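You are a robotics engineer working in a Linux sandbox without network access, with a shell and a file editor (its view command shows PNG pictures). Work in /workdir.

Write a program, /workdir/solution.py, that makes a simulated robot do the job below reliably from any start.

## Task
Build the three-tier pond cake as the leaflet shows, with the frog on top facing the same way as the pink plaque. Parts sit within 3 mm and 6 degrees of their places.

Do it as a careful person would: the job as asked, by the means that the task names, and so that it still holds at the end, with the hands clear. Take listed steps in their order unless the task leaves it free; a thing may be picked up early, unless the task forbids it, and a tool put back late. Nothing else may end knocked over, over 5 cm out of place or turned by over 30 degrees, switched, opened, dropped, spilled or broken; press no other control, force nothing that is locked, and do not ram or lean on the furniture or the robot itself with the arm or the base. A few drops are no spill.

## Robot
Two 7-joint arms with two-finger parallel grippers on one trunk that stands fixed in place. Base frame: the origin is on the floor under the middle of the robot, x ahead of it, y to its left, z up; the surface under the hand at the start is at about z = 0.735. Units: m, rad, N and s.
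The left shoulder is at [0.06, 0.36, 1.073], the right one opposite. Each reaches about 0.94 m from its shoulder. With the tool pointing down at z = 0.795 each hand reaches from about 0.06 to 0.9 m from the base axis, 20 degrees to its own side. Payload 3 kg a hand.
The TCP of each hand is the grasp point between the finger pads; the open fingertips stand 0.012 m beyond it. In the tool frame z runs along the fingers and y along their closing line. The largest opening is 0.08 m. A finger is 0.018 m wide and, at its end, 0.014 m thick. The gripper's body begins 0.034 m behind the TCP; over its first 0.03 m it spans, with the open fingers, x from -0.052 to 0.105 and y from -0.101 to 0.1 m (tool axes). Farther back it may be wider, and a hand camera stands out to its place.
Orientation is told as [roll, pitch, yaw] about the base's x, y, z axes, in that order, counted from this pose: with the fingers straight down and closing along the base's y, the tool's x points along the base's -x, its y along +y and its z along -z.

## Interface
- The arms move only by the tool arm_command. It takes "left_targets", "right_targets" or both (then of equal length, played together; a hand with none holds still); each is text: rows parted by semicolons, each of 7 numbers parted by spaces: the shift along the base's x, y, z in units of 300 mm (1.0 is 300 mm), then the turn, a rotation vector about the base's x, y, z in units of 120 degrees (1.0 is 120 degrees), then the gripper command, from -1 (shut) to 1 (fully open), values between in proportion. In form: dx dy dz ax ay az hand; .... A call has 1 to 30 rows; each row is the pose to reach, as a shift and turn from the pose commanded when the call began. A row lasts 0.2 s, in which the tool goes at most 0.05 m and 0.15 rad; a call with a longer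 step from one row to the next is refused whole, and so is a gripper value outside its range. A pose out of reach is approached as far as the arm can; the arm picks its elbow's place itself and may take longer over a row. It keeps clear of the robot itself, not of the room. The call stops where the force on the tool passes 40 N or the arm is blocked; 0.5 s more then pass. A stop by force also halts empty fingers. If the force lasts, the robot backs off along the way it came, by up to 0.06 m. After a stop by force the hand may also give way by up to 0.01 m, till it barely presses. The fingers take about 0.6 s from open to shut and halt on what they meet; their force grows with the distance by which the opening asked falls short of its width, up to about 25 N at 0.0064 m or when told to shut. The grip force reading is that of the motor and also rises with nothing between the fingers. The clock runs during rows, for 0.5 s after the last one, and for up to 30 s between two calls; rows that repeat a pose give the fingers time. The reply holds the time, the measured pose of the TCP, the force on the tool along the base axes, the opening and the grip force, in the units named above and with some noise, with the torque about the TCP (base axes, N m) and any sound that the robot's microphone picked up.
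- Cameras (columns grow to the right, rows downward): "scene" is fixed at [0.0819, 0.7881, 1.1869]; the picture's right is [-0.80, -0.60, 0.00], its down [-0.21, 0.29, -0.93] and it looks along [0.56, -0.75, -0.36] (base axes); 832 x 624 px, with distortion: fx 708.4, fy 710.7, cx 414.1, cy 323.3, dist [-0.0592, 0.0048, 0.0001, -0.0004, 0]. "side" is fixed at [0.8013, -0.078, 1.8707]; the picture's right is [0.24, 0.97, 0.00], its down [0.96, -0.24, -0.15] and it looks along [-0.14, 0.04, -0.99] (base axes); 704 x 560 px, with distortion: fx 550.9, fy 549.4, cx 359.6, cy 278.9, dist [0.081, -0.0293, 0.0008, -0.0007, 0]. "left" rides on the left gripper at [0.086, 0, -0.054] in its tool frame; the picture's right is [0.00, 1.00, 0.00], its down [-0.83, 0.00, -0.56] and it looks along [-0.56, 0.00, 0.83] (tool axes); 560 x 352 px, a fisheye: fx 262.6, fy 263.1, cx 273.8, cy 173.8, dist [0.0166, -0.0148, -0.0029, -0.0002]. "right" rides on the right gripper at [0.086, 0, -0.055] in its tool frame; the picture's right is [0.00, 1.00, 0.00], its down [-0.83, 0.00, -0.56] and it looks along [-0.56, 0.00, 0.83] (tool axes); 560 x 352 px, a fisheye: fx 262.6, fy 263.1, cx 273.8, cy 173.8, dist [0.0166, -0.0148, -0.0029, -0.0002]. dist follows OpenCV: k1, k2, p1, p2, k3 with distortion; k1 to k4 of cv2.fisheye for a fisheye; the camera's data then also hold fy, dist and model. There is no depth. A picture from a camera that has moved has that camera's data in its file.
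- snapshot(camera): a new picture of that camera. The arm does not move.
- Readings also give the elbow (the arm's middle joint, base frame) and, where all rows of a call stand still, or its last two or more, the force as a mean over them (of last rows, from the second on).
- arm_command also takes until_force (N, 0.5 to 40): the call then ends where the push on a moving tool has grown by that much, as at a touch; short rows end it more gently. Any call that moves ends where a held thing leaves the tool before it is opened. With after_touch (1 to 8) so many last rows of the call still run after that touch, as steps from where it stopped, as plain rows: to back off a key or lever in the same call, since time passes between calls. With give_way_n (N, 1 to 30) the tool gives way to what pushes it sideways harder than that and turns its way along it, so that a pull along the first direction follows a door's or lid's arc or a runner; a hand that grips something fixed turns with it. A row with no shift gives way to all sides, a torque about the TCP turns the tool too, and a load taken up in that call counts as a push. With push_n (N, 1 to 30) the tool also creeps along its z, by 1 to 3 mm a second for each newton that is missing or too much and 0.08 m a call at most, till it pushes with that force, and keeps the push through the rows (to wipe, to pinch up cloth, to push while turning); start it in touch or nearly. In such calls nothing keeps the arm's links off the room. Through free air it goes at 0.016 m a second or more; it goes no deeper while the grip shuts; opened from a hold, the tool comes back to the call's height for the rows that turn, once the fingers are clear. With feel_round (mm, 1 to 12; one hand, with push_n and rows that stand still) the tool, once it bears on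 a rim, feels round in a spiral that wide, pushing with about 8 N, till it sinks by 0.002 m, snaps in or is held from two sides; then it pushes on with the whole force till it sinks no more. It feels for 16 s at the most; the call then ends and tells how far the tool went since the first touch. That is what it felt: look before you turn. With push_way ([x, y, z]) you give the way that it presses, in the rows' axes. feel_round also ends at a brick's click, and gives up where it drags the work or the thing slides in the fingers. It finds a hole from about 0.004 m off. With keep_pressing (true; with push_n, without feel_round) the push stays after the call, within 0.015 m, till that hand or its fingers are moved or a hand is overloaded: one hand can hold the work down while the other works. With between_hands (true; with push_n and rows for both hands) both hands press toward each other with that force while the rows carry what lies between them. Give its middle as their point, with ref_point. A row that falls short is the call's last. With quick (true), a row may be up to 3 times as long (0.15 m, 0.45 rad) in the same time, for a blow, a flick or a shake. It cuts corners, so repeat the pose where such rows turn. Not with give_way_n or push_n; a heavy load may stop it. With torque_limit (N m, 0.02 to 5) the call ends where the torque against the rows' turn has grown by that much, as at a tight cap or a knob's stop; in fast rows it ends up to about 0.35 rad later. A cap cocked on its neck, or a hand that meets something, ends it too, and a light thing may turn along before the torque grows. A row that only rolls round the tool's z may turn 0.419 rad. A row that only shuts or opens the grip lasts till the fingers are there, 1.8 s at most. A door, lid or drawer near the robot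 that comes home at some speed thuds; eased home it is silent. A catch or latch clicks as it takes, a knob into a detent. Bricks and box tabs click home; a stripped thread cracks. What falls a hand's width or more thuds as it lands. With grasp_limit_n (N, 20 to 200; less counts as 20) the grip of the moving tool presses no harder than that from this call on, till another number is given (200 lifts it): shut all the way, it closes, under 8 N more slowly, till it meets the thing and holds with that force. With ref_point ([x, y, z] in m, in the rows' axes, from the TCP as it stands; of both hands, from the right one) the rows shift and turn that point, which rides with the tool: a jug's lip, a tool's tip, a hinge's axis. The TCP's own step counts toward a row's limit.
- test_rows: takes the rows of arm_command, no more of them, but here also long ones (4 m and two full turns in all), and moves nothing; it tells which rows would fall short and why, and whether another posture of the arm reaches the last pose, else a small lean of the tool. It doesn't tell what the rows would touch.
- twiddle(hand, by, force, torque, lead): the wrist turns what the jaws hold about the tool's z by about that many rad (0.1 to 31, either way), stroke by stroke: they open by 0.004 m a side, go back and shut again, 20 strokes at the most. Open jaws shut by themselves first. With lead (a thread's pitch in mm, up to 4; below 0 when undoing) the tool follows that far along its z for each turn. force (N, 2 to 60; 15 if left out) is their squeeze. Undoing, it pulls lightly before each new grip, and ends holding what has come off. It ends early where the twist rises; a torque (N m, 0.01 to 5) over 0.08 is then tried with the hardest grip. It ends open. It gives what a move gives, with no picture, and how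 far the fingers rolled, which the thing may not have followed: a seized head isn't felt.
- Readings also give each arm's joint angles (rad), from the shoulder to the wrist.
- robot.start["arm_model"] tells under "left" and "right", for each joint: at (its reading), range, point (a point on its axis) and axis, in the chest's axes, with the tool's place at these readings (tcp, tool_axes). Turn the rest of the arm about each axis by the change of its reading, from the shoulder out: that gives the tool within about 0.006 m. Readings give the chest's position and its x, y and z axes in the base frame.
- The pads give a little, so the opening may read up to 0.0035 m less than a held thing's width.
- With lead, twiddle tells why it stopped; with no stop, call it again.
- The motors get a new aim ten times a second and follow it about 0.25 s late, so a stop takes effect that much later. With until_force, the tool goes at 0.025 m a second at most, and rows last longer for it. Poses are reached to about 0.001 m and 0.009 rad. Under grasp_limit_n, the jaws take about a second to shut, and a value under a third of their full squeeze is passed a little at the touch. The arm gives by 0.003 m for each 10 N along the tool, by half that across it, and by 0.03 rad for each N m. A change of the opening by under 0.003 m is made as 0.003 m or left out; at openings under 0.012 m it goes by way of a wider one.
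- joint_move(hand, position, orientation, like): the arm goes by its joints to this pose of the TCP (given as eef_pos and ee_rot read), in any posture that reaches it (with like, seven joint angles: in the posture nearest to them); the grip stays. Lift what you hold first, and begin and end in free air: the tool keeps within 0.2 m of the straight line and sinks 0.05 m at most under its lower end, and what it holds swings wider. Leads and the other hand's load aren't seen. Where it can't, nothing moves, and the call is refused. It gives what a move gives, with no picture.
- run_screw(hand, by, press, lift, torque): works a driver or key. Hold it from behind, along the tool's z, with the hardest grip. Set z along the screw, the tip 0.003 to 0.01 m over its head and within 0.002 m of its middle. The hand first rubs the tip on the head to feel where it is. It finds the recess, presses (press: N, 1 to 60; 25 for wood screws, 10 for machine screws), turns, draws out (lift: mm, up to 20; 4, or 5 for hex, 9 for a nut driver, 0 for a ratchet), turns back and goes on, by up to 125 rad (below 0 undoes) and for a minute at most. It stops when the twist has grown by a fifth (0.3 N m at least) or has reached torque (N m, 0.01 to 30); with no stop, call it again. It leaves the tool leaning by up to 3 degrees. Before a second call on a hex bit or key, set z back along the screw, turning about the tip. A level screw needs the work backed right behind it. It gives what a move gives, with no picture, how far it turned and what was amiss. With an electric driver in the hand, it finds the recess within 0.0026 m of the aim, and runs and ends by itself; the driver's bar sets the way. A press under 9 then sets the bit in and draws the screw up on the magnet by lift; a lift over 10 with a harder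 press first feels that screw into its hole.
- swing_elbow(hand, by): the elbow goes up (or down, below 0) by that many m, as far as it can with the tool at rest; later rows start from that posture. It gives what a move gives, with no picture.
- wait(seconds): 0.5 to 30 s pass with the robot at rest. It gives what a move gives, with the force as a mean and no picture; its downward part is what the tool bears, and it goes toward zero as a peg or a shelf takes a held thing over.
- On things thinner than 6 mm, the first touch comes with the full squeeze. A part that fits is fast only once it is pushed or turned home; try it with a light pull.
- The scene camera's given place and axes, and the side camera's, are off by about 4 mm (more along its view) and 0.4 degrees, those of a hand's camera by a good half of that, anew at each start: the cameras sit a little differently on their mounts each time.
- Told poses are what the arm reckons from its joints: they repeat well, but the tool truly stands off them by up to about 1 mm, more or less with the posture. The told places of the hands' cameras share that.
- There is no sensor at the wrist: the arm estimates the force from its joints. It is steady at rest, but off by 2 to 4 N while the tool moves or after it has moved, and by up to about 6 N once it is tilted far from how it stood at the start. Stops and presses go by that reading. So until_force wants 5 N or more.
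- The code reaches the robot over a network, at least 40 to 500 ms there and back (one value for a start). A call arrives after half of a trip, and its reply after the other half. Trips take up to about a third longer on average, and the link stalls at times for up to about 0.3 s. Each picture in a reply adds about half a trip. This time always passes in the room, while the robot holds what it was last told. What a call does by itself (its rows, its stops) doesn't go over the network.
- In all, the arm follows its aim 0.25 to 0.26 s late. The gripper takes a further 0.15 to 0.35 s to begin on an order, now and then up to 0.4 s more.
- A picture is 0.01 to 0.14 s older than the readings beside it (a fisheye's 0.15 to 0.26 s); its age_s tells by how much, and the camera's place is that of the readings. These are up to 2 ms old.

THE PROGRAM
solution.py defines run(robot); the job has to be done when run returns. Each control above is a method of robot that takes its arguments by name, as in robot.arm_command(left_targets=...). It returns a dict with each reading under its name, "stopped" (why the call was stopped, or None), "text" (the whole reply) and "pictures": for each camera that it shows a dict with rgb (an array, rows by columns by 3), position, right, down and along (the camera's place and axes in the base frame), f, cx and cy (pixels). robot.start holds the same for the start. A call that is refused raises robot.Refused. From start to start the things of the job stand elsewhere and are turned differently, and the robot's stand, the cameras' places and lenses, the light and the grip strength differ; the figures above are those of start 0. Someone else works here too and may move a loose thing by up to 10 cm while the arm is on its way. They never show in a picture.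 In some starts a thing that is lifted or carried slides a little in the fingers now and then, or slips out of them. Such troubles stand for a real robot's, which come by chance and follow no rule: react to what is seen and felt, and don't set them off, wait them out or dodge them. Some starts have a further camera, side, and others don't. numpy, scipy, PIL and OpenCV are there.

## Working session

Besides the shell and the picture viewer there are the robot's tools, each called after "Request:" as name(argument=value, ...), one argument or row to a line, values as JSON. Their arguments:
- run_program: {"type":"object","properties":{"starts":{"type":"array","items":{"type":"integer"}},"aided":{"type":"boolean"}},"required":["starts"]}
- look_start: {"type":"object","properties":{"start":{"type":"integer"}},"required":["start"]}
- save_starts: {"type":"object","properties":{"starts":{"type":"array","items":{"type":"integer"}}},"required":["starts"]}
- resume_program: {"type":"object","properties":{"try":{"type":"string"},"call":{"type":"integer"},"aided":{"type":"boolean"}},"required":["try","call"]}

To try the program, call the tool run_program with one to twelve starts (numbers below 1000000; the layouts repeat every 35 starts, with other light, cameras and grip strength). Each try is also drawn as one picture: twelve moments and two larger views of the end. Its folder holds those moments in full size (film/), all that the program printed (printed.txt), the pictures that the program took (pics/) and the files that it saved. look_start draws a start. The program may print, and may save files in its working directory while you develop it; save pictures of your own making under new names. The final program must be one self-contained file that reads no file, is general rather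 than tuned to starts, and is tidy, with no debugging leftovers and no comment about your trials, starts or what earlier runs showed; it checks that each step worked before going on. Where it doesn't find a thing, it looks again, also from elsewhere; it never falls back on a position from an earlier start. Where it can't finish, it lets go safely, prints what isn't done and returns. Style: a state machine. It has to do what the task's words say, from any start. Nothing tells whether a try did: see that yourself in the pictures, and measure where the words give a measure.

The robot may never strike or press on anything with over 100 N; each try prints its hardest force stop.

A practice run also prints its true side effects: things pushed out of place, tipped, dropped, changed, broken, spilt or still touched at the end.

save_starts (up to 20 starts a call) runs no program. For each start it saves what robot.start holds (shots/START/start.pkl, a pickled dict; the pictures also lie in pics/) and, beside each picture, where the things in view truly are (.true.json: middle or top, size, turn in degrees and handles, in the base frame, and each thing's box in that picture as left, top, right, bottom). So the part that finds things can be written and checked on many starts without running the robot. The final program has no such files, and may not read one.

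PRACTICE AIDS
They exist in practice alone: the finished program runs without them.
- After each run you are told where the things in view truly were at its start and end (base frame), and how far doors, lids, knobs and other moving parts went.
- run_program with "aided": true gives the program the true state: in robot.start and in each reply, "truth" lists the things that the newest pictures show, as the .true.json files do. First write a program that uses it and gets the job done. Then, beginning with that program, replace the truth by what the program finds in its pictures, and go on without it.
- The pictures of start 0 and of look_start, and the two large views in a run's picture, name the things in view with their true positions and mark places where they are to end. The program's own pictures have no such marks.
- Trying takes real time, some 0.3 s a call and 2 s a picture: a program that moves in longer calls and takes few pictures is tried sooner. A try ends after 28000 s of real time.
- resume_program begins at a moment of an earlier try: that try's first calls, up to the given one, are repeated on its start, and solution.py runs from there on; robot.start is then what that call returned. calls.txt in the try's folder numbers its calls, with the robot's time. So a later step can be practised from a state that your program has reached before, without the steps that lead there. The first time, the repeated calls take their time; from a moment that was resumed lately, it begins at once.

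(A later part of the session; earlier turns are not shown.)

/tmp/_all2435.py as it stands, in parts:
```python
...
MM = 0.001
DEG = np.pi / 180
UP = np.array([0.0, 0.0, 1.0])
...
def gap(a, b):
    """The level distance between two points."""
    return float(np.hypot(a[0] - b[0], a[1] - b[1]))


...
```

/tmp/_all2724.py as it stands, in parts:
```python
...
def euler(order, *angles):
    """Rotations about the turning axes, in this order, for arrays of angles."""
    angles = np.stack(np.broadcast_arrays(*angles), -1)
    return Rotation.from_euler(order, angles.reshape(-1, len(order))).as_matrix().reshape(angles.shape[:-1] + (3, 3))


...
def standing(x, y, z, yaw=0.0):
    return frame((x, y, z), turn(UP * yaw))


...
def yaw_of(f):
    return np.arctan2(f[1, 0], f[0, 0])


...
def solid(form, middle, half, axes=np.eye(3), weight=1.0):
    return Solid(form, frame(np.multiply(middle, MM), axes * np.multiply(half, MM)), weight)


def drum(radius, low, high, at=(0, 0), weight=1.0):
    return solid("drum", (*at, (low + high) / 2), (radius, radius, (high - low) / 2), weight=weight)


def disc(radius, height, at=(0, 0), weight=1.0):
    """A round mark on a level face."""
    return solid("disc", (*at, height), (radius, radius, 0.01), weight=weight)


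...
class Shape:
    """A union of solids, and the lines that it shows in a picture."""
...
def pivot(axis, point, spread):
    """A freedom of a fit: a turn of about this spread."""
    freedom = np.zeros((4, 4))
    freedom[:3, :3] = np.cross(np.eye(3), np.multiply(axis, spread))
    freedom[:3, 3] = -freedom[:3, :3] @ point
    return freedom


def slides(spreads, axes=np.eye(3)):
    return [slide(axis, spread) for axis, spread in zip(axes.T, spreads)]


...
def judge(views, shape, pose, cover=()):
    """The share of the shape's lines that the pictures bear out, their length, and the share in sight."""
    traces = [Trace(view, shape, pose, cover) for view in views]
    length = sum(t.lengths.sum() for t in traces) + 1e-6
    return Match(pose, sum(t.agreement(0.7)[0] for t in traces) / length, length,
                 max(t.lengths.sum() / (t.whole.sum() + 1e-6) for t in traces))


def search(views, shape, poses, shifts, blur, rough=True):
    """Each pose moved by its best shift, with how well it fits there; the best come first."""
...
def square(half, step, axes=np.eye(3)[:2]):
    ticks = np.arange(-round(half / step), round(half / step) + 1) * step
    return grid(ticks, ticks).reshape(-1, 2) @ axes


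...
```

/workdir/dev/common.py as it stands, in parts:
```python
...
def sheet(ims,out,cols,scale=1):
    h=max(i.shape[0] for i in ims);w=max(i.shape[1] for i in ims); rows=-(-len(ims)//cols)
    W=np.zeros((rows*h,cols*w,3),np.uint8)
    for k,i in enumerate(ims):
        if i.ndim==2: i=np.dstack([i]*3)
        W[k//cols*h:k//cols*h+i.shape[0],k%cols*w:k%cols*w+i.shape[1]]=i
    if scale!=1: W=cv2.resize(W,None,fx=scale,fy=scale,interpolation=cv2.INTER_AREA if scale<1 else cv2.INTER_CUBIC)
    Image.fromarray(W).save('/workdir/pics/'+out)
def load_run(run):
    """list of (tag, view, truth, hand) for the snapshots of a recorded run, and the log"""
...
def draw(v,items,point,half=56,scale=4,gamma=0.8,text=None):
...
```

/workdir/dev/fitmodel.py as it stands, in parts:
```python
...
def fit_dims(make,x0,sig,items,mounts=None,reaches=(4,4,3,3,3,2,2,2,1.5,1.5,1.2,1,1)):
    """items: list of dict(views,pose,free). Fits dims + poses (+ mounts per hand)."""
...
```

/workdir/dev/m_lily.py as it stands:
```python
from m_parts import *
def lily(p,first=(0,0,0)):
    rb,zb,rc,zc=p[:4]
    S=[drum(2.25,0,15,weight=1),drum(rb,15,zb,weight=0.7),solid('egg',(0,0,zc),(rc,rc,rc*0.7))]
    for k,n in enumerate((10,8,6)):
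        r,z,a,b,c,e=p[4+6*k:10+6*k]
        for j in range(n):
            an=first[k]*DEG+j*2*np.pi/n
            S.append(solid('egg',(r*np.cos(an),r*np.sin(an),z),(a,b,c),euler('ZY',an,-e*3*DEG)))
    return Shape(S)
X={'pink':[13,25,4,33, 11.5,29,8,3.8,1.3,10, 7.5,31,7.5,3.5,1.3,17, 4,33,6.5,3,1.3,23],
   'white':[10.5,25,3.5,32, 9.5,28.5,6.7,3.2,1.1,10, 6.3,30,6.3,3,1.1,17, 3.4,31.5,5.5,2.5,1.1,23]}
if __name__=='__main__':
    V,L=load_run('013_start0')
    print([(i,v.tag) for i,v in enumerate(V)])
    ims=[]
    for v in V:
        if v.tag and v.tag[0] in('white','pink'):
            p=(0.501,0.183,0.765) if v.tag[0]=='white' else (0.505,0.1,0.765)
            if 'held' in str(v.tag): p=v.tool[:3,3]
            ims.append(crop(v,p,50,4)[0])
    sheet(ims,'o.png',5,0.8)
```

View /workdir/pics/o.png

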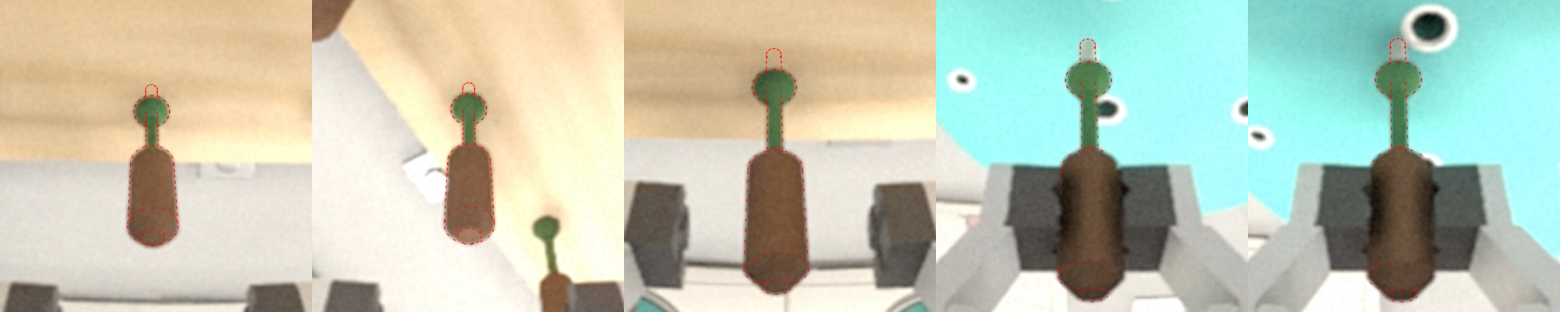

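View /workdir/pics/o2.png

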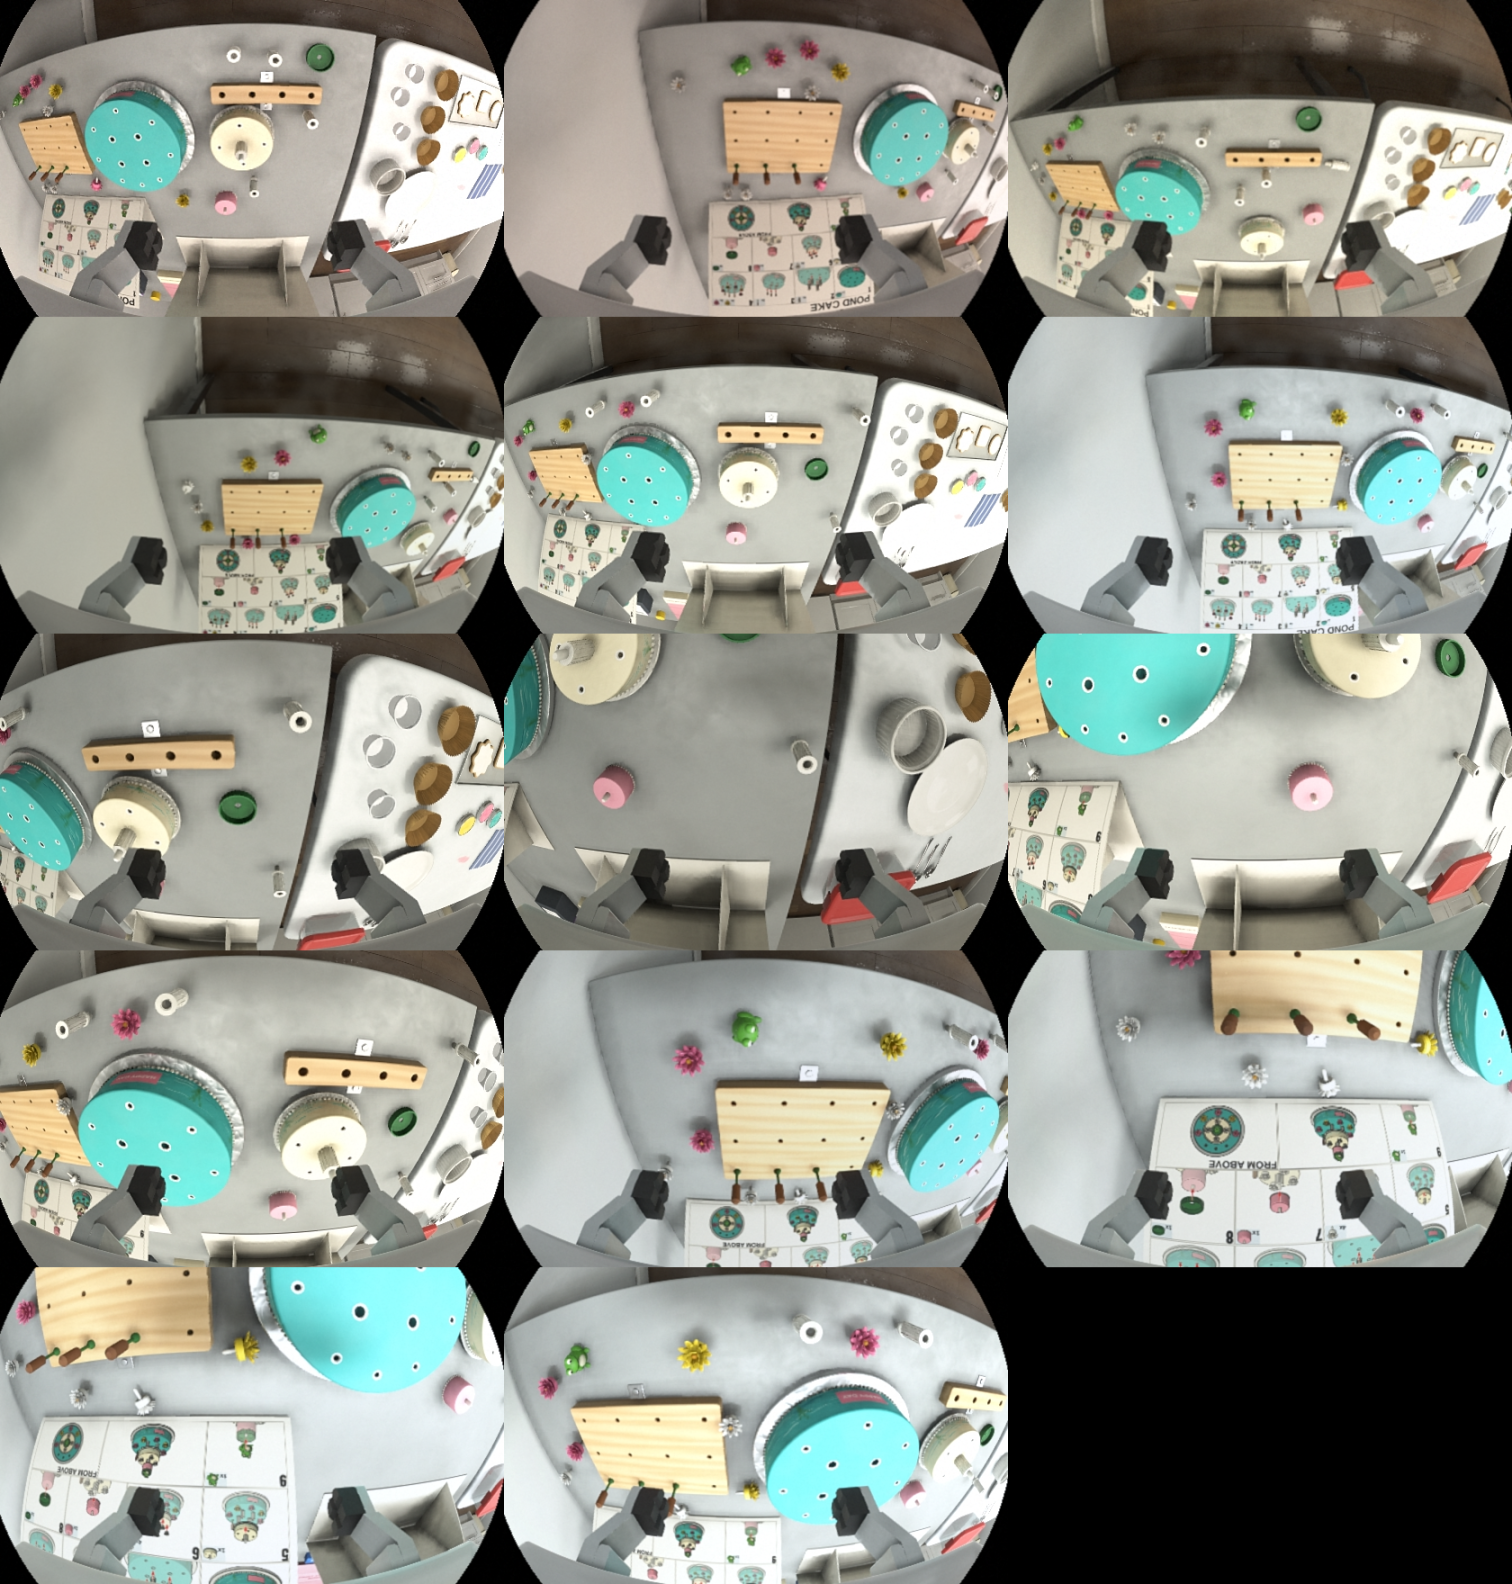

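```bash
cd /workdir/dev; cat > /tmp/x.py <<'E'
import sys; sys.path.insert(0,'/workdir/dev')
from common import *
V,L=load_run('013_start0')
for i in range(V[15].call,len(L)):
    n,kw,r,tag=L[i]
    print(i,n,tag,r.get('right_eef_pos'),r.get('right_opening'),r.get('right_ft_force'),r.get('stopped'))
for t in V[16].truth+V[17].truth:
    if 'rush' in t['name']: print(t)
E
python /tmp/x.py; grep -ih rush ../shots/*/pics/*.true.json | head -c 600; ls ../runs/013_start0; tail -30 ../runs/013_start0/printed.txt
```

```text
79 snapshot ('rush', 60) None None None None
80 arm_command None [0.748, -0.2967, 0.8793] 0.0403 [-0.1, 0.7, 1.2] None
81 joint_move None [0.7491, -0.2972, 0.8798] 0.0403 [-1.1, 0.2, 0.0] None
82 arm_command None [0.7488, -0.2965, 0.8098] 0.0403 [-0.7, 1.5, 0.1] None
83 snapshot ('rush', 'grasp') None None None None
84 arm_command None [0.7491, -0.2974, 0.8038] 0.0403 [-0.3, 1.3, 0.4] None
85 arm_command None [0.7491, -0.2974, 0.8038] 0.0126 [-0.3, 1.4, 0.4] None
86 arm_command None [0.7487, -0.2966, 0.8697] 0.0126 [-0.3, 1.7, 0.8] None
87 joint_move None [0.6597, -0.02, 0.8999] 0.0126 [0.1, -0.2, 0.3] None
88 snapshot ('rush', 'held') None None None None
89 joint_move None [0.6598, -0.0199, 0.9] 0.0126 [0.1, 0.0, 0.2] None
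90 snapshot None None None None None
91 arm_command None [0.6597, -0.0201, 0.8748] 0.0126 [-0.5, 0.1, 0.7] None
92 arm_command None [0.6602, -0.0198, 0.8696] 0.0126 [-0.8, 0.2, 1.7] stopped in row 3 (right hand): the force on the tool changed by as much as was asked; the commanded pose now lies on the row's line, as far along as the tool got
93 snapshot ('rush', 'touch') None None None None
94 arm_command None [0.6603, -0.0205, 0.8998] 0.0126 [-0.1, 0.3, -1.2] None
calls.txt
film
film.png
log.pkl
pics
printed.txt
solution.py
white 0.0213
frog 20 0.765 0.028
frog 20 0.752 0.0311
frog 65 0.765 0.0273
frog 110 0.765 0.028
frog 110 0.752 0.0301
rush 0.0126
[-0.3  1.7  0.8] 0.0126
touch False [ 0.6602 -0.0198  0.8696] [-0.8  0.2  1.7]
calls 95 wall 137 in calls 136
```

```bash
cd /workdir/dev; cat > /tmp/x.py <<'E'
import sys; sys.path.insert(0,'/workdir/dev')
from common import *
V,L=load_run('013_start0')
for i in (91,92):
    n,kw,r,tag=L[i]
    print(kw); print(r['text'])
E
python /tmp/x.py; cat ../runs/007_start2/printed.txt | cut -c1-250 | head -80
```

```text
{'right_targets': '0.00067 -0.00033 -0.08333 -0.00096 0.00095 -0.00239 -1.00000;0.00067 -0.00033 -0.08333 -0.00096 0.00095 -0.00239 -1.00000'}
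t: 124.2
left_eef_pos: [0.3999, 0.4799, 1.0998]
left_ee_rot: [0.0, 0.003, -0.002]
left_ft_force: [-0.1, 1.6, 0.8]
left_torque: [-0.29, 0.02, -0.01]
left_opening: 0.0801
left_finger_force: 0.1
left_joint angles: [-0.325, -0.609, -0.012, 2.576, -0.009, 1.176, -0.333]
left_elbow: [-0.0469, 0.325, 1.3789]
right_eef_pos: [0.6597, -0.0201, 0.8748]
right_ee_rot: [0.0, 0.002, -0.003]
right_ft_force: [-0.5, 0.1, 0.7]
right_torque: [-0.03, -0.07, 0.27]
right_opening: 0.0126
right_finger_force: 18.5
right_joint angles: [0.511, 0.658, 0.003, 1.632, -0.003, 0.855, 0.522]
right_elbow: [0.2851, -0.2329, 1.2728]
right joints allow a turn about the tool's z of: [1.92, -4.538]
chest position: [0.0, 0.0, 1.073]
chest axes: [[1.0, 0.0, 0.0], [0.0, 1.0, 0.0], [0.0, 0.0, 1.0]]
{'right_targets': '0.00011 0.00004 -0.01659 -0.00000 -0.00011 0.00016 -1.00000;0.00022 0.00007 -0.03319 -0.00000 -0.00021 0.00032 -1.00000;0.00033 0.00011 -0.04978 -0.00000 -0.00032 0.00048 -1.00000;0.00044 0.00015 -0.06637 -0.00000 -0.00042 0.00064 -1.00000;0.00056 0.00019 -0.08296 -0.00000 -0.00053 0.00080 -1.00000;0.00067 0.00022 -0.09956 -0.00000 -0.00064 0.00095 -1.00000;0.00078 0.00026 -0.11615 -0.00000 -0.00074 0.00111 -1.00000;0.00089 0.00030 -0.13274 -0.00000 -0.00085 0.00127 -1.00000;0.00100 0.00033 -0.14933 -0.00000 -0.00095 0.00143 -1.00000', 'until_force': 6}
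t: 125.5
left_eef_pos: [0.3999, 0.4799, 1.0997]
left_ee_rot: [0.0, 0.003, -0.002]
left_ft_force: [0.1, 1.6, 0.5]
left_torque: [-0.37, 0.05, 0.01]
left_opening: 0.0801
left_finger_force: 0.0
left_joint angles: [-0.325, -0.609, -0.012, 2.576, -0.009, 1.176, -0.333]
left_elbow: [-0.0469, 0.325, 1.3789]
right_eef_pos: [0.6602, -0.0198, 0.8696]
right_ee_rot: [0.0, 0.002, -0.003]
right_ft_force: [-0.8, 0.2, 1.7]
right_torque: [-0.07, -0.1, 0.27]
right_opening: 0.0126
right_finger_force: 19.0
right_joint angles: [0.511, 0.667, 0.005, 1.63, -0.003, 0.846, 0.522]
right_elbow: [0.2871, -0.2319, 1.27]
right joints allow a turn about the tool's z of: [1.92, -4.538]
chest position: [0.0, 0.0, 1.073]
chest axes: [[1.0, 0.0, 0.0], [0.0, 1.0, 0.0], [0.0, 0.0, 1.0]]
stopped in row 3 (right hand): the force on the tool changed by as much as was asked; the commanded pose now lies on the row's line, as far along as the tool got
== pillar
  rel [0 0 0] -> [0.5204, 0.3817, 0.783] F [1.1, -1.8, 1.1] op 0.0192 42.0 None {'t': 11.6}
  rel [0 0 0] -> [0.5204, 0.3817, 0.783] F [1.1, -1.8, 1.1] op 0.0192 41.9 None {'t': 12.9}
  rel [0.   0.   0.03] -> [0.5203, 0.3822, 0.8131] F [0.6, -0.3, 0.1] op 0.0192 42.2 None {'t': 15.2}
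  rel [ 0.     0.    -0.022] -> [0.6005, -0.0036, 0.839] F [0.6, -1.4, 5.6] op 0.0192 42.3 None {'t': 28.1}
want z 0.8390000000000001
  rel [0 0 0] -> [0.6003, -0.0036, 0.839] F [1.5, -2.6, -0.3] op 0.0402 0.0 None {'t': 30.2}
  rel [0.   0.   0.06] -> [0.6001, -0.0034, 0.8952] F [-0.6, -2.4, -0.3] op 0.0402 0.1 None {'t': 32.1}
== pillar
  rel [0 0 0] -> [0.6904, 0.277, 0.7836] F [0.5, -2.1, -0.3] op 0.0192 41.6 None {'t': 44.1}
  rel [0 0 0] -> [0.6904, 0.277, 0.7836] F [0.4, -2.1, -0.3] op 0.0192 42.1 None {'t': 45.4}
  rel [0.   0.   0.03] -> [0.6901, 0.277, 0.8133] F [-0.1, -1.5, -0.9] op 0.0192 42.3 None {'t': 47.9}
  rel [ 0.     0.    -0.022] -> [0.5406, -0.0067, 0.8396] F [-0.2, 0.6, 6.4] op 0.019 42.0 None {'t': 60.7}
want z 0.8390000000000001
  rel [0 0 0] -> [0.5406, -0.0067, 0.8396] F [1.2, -1.0, 0.2] op 0.04 0.0 None {'t': 62.9}
  rel [0.   0.   0.06] -> [0.5399, -0.0063, 0.8957] F [0.1, -1.7, -0.6] op 0.04 0.0 None {'t': 64.7}
== pillar
  rel [0 0 0] -> [0.4075, 0.3091, 0.7835] F [1.0, -1.4, 0.8] op 0.0186 42.2 None {'t': 77.0}
  rel [0 0 0] -> [0.4075, 0.3091, 0.7835] F [1.0, -1.4, 0.8] op 0.0186 41.9 None {'t': 78.4}
  rel [0.   0.   0.03] -> [0.4071, 0.3082, 0.8131] F [1.2, -1.8, -0.4] op 0.0186 41.4 None {'t': 80.6}
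  rel [ 0.     0.    -0.022] -> [0.5975, 0.0571, 0.8395] F [-0.4, 0.9, -0.2] op 0.0186 42.1 stopped in row 10 (left hand): the force on the tool changed by as much as was asked; the commanded pose now lies on the row's line, as far along as the tool 
want z 0.8390000000000001
  rel [0 0 0] -> [0.5975, 0.0571, 0.8395] F [-0.3, 0.3, -0.2] op 0.0396 0.0 None {'t': 96.6}
  rel [0.   0.   0.06] -> [0.597, 0.0571, 0.8996] F [0.2, -1.4, -0.7] op 0.0396 0.0 None {'t': 98.5}
== pillar
  rel [0 0 0] -> [0.3999, 0.2419, 0.7828] F [1.5, -1.0, 0.6] op 0.0192 41.6 None {'t': 110.4}
  rel [0 0 0] -> [0.3998, 0.2419, 0.7828] F [1.5, -1.0, 0.6] op 0.0192 41.7 None {'t': 111.7}
  rel [0.   0.   0.03] -> [0.3999, 0.242, 0.8124] F [0.2, -2.6, 0.0] op 0.0192 41.8 None {'t': 114.0}
  rel [ 0.     0.    -0.022] -> [0.5372, 0.0544, 0.8387] F [-0.4, -0.3, 0.9] op 0.0192 42.0 stopped in row 10 (left hand): the force on the tool changed by as much as was asked; the commanded pose now lies on the row's line, as far along as the tool 
want z 0.8390000000000001
  rel [0 0 0] -> [0.5382, 0.0545, 0.8387] F [0.4, -2.2, -0.2] op 0.0402 0.1 None {'t': 128.1}
  rel [0.   0.   0.06] -> [0.538, 0.0538, 0.8989] F [0.5, -0.4, -1.0] op 0.0402 0.0 None {'t': 130.0}
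== middle
  rel [0 0 0] -> [0.5705, 0.2507, 0.8147] F [1.7, -2.0, 0.9] op 0.0216 42.5 None {'t': 141.8}
  rel [0 0 0] -> [0.5705, 0.2507, 0.8147] F [1.7, -2.0, 0.9] op 0.0216 42.5 None {'t': 143.1}
  rel [0.   0.   0.03] -> [0.5697, 0.2512, 0.8445] F [0.9, -1.4, 0.6] op 0.0216 42.0 None {'t': 145.4}
  rel [ 0.     0.    -0.002] -> [0.5689, 0.0254, 0.9363] F [1.1, -0.9, -0.5] op 0.0216 42.0 None {'t': 165.0}
  rel [ 0.     0.    -0.002] -> [0.568, 0.0252, 0.9336] F [2.2, -1.7, -0.2] op 0.0216 41.7 None {'t': 166.1}
  rel [ 0.     0.    -0.002] -> [0.568, 0.0252, 0.9321] F [1.9, -0.6, 0.2] op 0.0216 42.2 None {'t': 167.2}
  rel [ 0.     0.    -0.002] -> [0.5683, 0.0252, 0.9299] F [2.1, -1.9, -0.3] op 0.0216 42.1 None {'t': 168.3}
  rel [ 0.     0.    -0.002] -> [0.5683, 0.0251, 0.9285] F [1.4, -1.9, -1.6] op 0.0216 41.9 None {'t': 169.5}
  rel [ 0.     0.    -0.002] -> [0.5684, 0.025, 0.926] F [1.0, -2.3, -2.2] op 0.0216 42.2 None {'t': 170.7}
  rel [ 0.     0.    -0.002] -> [0.5684, 0.0252, 0.9242] F [0.5, -2.0, -2.2] op 0.0216 42.1 None {'t': 171.8}
  rel [ 0.     0.    -0.002] -> [0.5684, 0.0251, 0.9221] F [1.4, -3.3, -1.9] op 0.0216 42.0 None {'t': 173.0}
  rel [ 0.     0.    -0.002] -> [0.5686, 0.0249, 0.9218] F [0.6, -3.3, 1.7] op 0.0216 41.9 None {'t': 174.1}
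  rel [ 0.     0.    -0.002] -> [0.5686, 0.0248, 0.9218] F [-0.1, -3.0, 5.9] op 0.0216 41.5 None {'t': 175.2}
  rel [ 0.     0.    -0.002] -> [0.5687, 0.0247, 0.9218] F [-1.5, -1.7, 10.1] op 0.0216 42.7 None {'t': 176.4}
want z 0.9219999999999999
  rel [0 0 0] -> [0.5686, 0.0249, 0.9218] F [0.5, -2.8, -0.4] op 0.0496 0.1 None {'t': 178.9}
  rel [0.   0.   0.06] -> [0.5685, 0.0246, 0.9758] F [1.2, -2.1, -0.4] op 0.0496 0.1 None {'t': 180.8}
```

```bash
cd /workdir/dev; cat > m_room.py <<'E'
from m_all import *
from m_rush_model import rush
def rack(p):
    a,b,h,pitch,rh=p
    return Shape([solid('block',(0,0,h/2),(a,b,h/2))]+[disc(rh,h+0.1,(i*pitch,j*pitch)) for i in(-1,0,1) for j in(-1.5,-.5,.5,1.5)])
def prack(p):
    a,b,h,pitch,rh=p
    return Shape([solid('block',(0,0,h/2),(a,b,h/2))]+[disc(rh,h+0.1,(0,j*pitch)) for j in(-1.5,-.5,.5,1.5)])
if __name__=='__main__':
    for s in range(35):
        for t in load_truth(s,'left')+load_truth(s,'right') if False else load_truth(s):
            if t['foot_top_z'][0]>0.738 : print(s,t['name'],t['centre'],t['foot_top_z'])
    for mk,x0,off in ((rack,[85.5,117,26,64,3],(0,-0.285)),(prack,[18,105,26,56,5],(-0.105,0.277))):
        it=[]
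        for s in STARTS:
            V,L,fit,pose,M=get(s)
            p=standing(fit[0,3]+off[0],fit[1,3]+off[1],0.735)
            vs=[v for v in V if v.tag[0] in('survey','overview') and gap(v.eye,p[:3,3])<0.25]
            q,p2=search(vs,mk(x0),[p],square(0.04,0.002),1.5,False)[0]
            print(s,len(vs),round(q,2),(p2-fit)[:2,3]*1000,yaw_of(fit)/DEG)
            it.append(dict(views=vs,pose=p2,free=slides([2*MM]*2)+[pivot(UP,p2[:3,3],1*DEG)]))
        x,S=fit_dims(mk,x0,2,it); print(x)
        for s,i in zip(STARTS,it): print(s,i['fit'][:2,3]*1000,(i['fit']-get(s)[2])[:2,3]*1000,round(yaw_of(i['fit'])/DEG,1),round(judge(i['views'],S,i['fit']).quality,2))
        if mk is rack: R=it
    it=[]
    for s,i in zip(STARTS,R):
        for y in (-96,-32,32):
            p=i['fit']@standing(0.064,y*MM,0.024)
            it.append(dict(views=[v for v in get(s)[0] if v.tag[0] in('survey','close') and np.linalg.norm(v.eye-p[:3,3])<0.3],pose=p,free=slides([0.5*MM,0.5*MM,3*MM])))
    x,S=fit_dims(rush,[2.2,15,6,.5,1.8,30,56.7,6.2,2.8,3.7],[.01,.01,.5,.01,.5,2,2,.5,.5,.5],it); print(x)
    print(np.array([i['fit'][2,3]*1000 for i in it]))
E
cat > m_rush_model.py <<'E'
from common import *
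def rush(p):
    rp,zp,rc,zc,rs,z0,z1,rh,rt,b=p
    return Shape([drum(rp,-zp,0,weight=0),drum(rc,0,zc),drum(rs,zc,z0),drum(rh,z0,z1),drum(rt,z0-b,z1+b,weight=0.5)])
E
cat cam.py | head -30; python m_room.py
```

```text
import numpy as np, cv2, json, pickle
from PIL import Image
class Cam:
    def __init__(s,p):
        s.p=np.array(p['position'],float)
        R=np.array([p['right'],p['down'],p['along']],float)
        u,_,v=np.linalg.svd(R); s.R=u@v
        s.K=np.array([[p['f'],0,p['cx']],[0,p.get('fy',p['f']),p['cy']],[0,0,1.]])
        s.d=np.array(p.get('dist',[0,0,0,0,0]),float); s.fish=p.get('model')=='fisheye'
        s.rgb=p.get('rgb')
    def project(s,P):
        P=np.asarray(P,float); sh=P.shape[:-1]; c=(P.reshape(-1,3)-s.p)@s.R.T
        if s.fish:
            r=np.hypot(c[:,0],c[:,1])+1e-12; th=np.arctan2(r,c[:,2]); k=s.d
            td=th*(1+k[0]*th**2+k[1]*th**4+k[2]*th**6+k[3]*th**8)
            x=c[:,0]/r*td; y=c[:,1]/r*td
        else:
            a=c[:,0]/c[:,2]; b=c[:,1]/c[:,2]; r2=a*a+b*b; k=s.d
            g=1+k[0]*r2+k[1]*r2**2+k[4]*r2**3
            x=a*g+2*k[2]*a*b+k[3]*(r2+2*a*a); y=b*g+k[2]*(r2+2*b*b)+2*k[3]*a*b
        return np.stack([x*s.K[0,0]+s.K[0,2],y*s.K[1,1]+s.K[1,2]],-1).reshape(sh+(2,))
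    def ray(s,uv):
        uv=np.asarray(uv,float); sh=uv.shape[:-1]; uv=uv.reshape(-1,2)
        if s.fish:
            x=(uv[:,0]-s.K[0,2])/s.K[0,0]; y=(uv[:,1]-s.K[1,2])/s.K[1,1]; td=np.hypot(x,y)+1e-12; th=td.copy(); k=s.d
            for _ in range(12): th=td/(1+k[0]*th**2+k[1]*th**4+k[2]*th**6+k[3]*th**8)
            c=np.stack([x/td*np.sin(th),y/td*np.sin(th),np.cos(th)],-1)
        else:
            n=cv2.undistortPoints(uv.reshape(-1,1,2),s.K,s.d).reshape(-1,2)
            c=np.c_[n,np.ones(len(n))]; c/=np.linalg.norm(c,axis=1)[:,None]
12 pink sugar lily [0.585, -0.347, 0.761] [0.741, 0.78]
2 4 0.47 [  12. -291.] -177.01059544418388
26 3 0.42 [  -2. -285.] 179.86719587945194
9 3 0.46 [  -2. -285.] 179.89450252849264
12 3 0.48 [  -2. -285.] 179.92540983680843
14 3 0.48 [  -2. -285.] 179.9692284547746
33 3 0.46 [  -2. -285.] 179.9248291941605
[ 86.3 117.9  19.4  63.8   3.1]
2 [ 584.6 -263.6] [  15.6 -289.8] -0.0 0.73
26 [ 734.2 -263.5] [   0.2 -284.6] 0.1 0.74
9 [ 685.5 -362.7] [   0.8 -284. ] 0.2 0.74
12 [ 585.7 -314. ] [  -0.  -284.2] 0.1 0.76
14 [ 636.3 -263.7] [   0.4 -284.1] -0.1 0.77
33 [ 684.2 -264.4] [  -0.3 -284.8] -0.1 0.77
2 5 0.6 [-91. 275.] -177.01059544418388
26 4 0.6 [-107.  279.] 179.86719587945194
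9 4 0.62 [-107.  279.] 179.89450252849264
12 5 0.63 [-107.  279.] 179.92540983680843
14 5 0.64 [-107.  279.] 179.9692284547746
33 5 0.63 [-107.  279.] 179.9248291941605
[ 17.8 104.7  20.3  55.9   5.2]
2 [480.3 300.4] [-88.7 274.2] -0.1 0.84
26 [630.4 301.2] [-103.7  280. ] -0.3 0.84
9 [579.6 200.5] [-105.1  279.2] -0.2 0.84
12 [480.8 249.3] [-104.9  279. ] -0.1 0.83
14 [531.1 299.8] [-104.9  279.4] -0.1 0.85
33 [579.9 299.8] [-104.6  279.3] -0.1 0.85
[ 2.2 15.   6.1  0.5  2.  30.7 57.6  6.4  2.9  4. ]
[755.5 756.  756.3 754.7 754.4 754.1 754.3 753.9 755.  756.1 755.9 756.1 755.3 755.7 756.1 755.8 755.8 756.3]
```

```bash
cd /workdir/dev; cat > m_leaf.py <<'E'
from m_all import *
def leaf(p):
    w,h,lean,z0=p
    R=euler('Y',lean*DEG)
    return Shape([solid('block',R@[0,0,h]+[0,0,z0],(0.3,w,h),R)])
if __name__=='__main__':
    it=[]
    x0=[210,148.5,25,1]
    for s in STARTS:
        V,L,fit,pose,M=get(s)
        vs=[v for v in V if v.tag[0] in('survey','overview') and v.hand=='right']
        rx,ry=fit[0,3],fit[1,3]-0.285
        t=time.time()
        F=search(vs,leaf(x0),[standing(rx+0.19,ry+0.03,0.735,a*DEG) for a in range(-20,21,2)],square(0.12,0.005),2.5,False)
        q,p2=F[0]
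        print(s,round(q,2),(p2[:2,3]-[rx,ry])*1000,yaw_of(p2)/DEG,[round(f[0],2) for f in F[:5]],time.time()-t)
        it.append(dict(views=vs,pose=p2,free=slides([5*MM]*2)+[pivot(UP,p2[:3,3],1*DEG)]))
    x,S=fit_dims(leaf,x0,3,it); print(x)
    ims=[]
    for s,i in zip(STARTS,it):
        print(s,i['fit'][:2,3]*1000,round(yaw_of(i['fit'])/DEG,1),round(judge(i['views'],S,i['fit']).quality,2))
        ims.append(draw(i['views'][0],[(S,i['fit'])],i['fit'][:3,3]+[0.03,0,0.08],130,2))
    sheet(ims,'o.png',3)
E
python m_leaf.py
```

```text
2 0.52 [205.  30.] 2.0 [np.float64(0.52), np.float64(0.49), np.float64(0.49), np.float64(0.49), np.float64(0.45)] 1.7233476638793945
26 0.5 [155.  10.] 0.0 [np.float64(0.5), np.float64(0.49), np.float64(0.47), np.float64(0.44), np.float64(0.4)] 1.6263554096221924
9 0.52 [210.  55.] -8.0 [np.float64(0.52), np.float64(0.51), np.float64(0.5), np.float64(0.47), np.float64(0.47)] 1.3797495365142822
12 0.49 [190.  70.] -13.999999999999998 [np.float64(0.49), np.float64(0.48), np.float64(0.46), np.float64(0.45), np.float64(0.42)] 1.593705654144287
14 0.5 [185.   5.] 0.0 [np.float64(0.5), np.float64(0.49), np.float64(0.48), np.float64(0.45), np.float64(0.43)] 1.503208875656128
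33 0.49 [195.   5.] 8.0 [np.float64(0.49), np.float64(0.48), np.float64(0.47), np.float64(0.45), np.float64(0.45)] 1.6921775341033936
[210.2 149.5  29.9   2.8]
2 [ 772.6 -228.6] 2.7 0.84
26 [ 885.8 -252.1] 0.6 0.76
9 [ 889.1 -307.5] -7.2 0.81
12 [ 775.1 -244.9] -11.9 0.84
14 [ 816.4 -259.6] -0.4 0.78
33 [ 878.8 -260.9] 8.7 0.84
```

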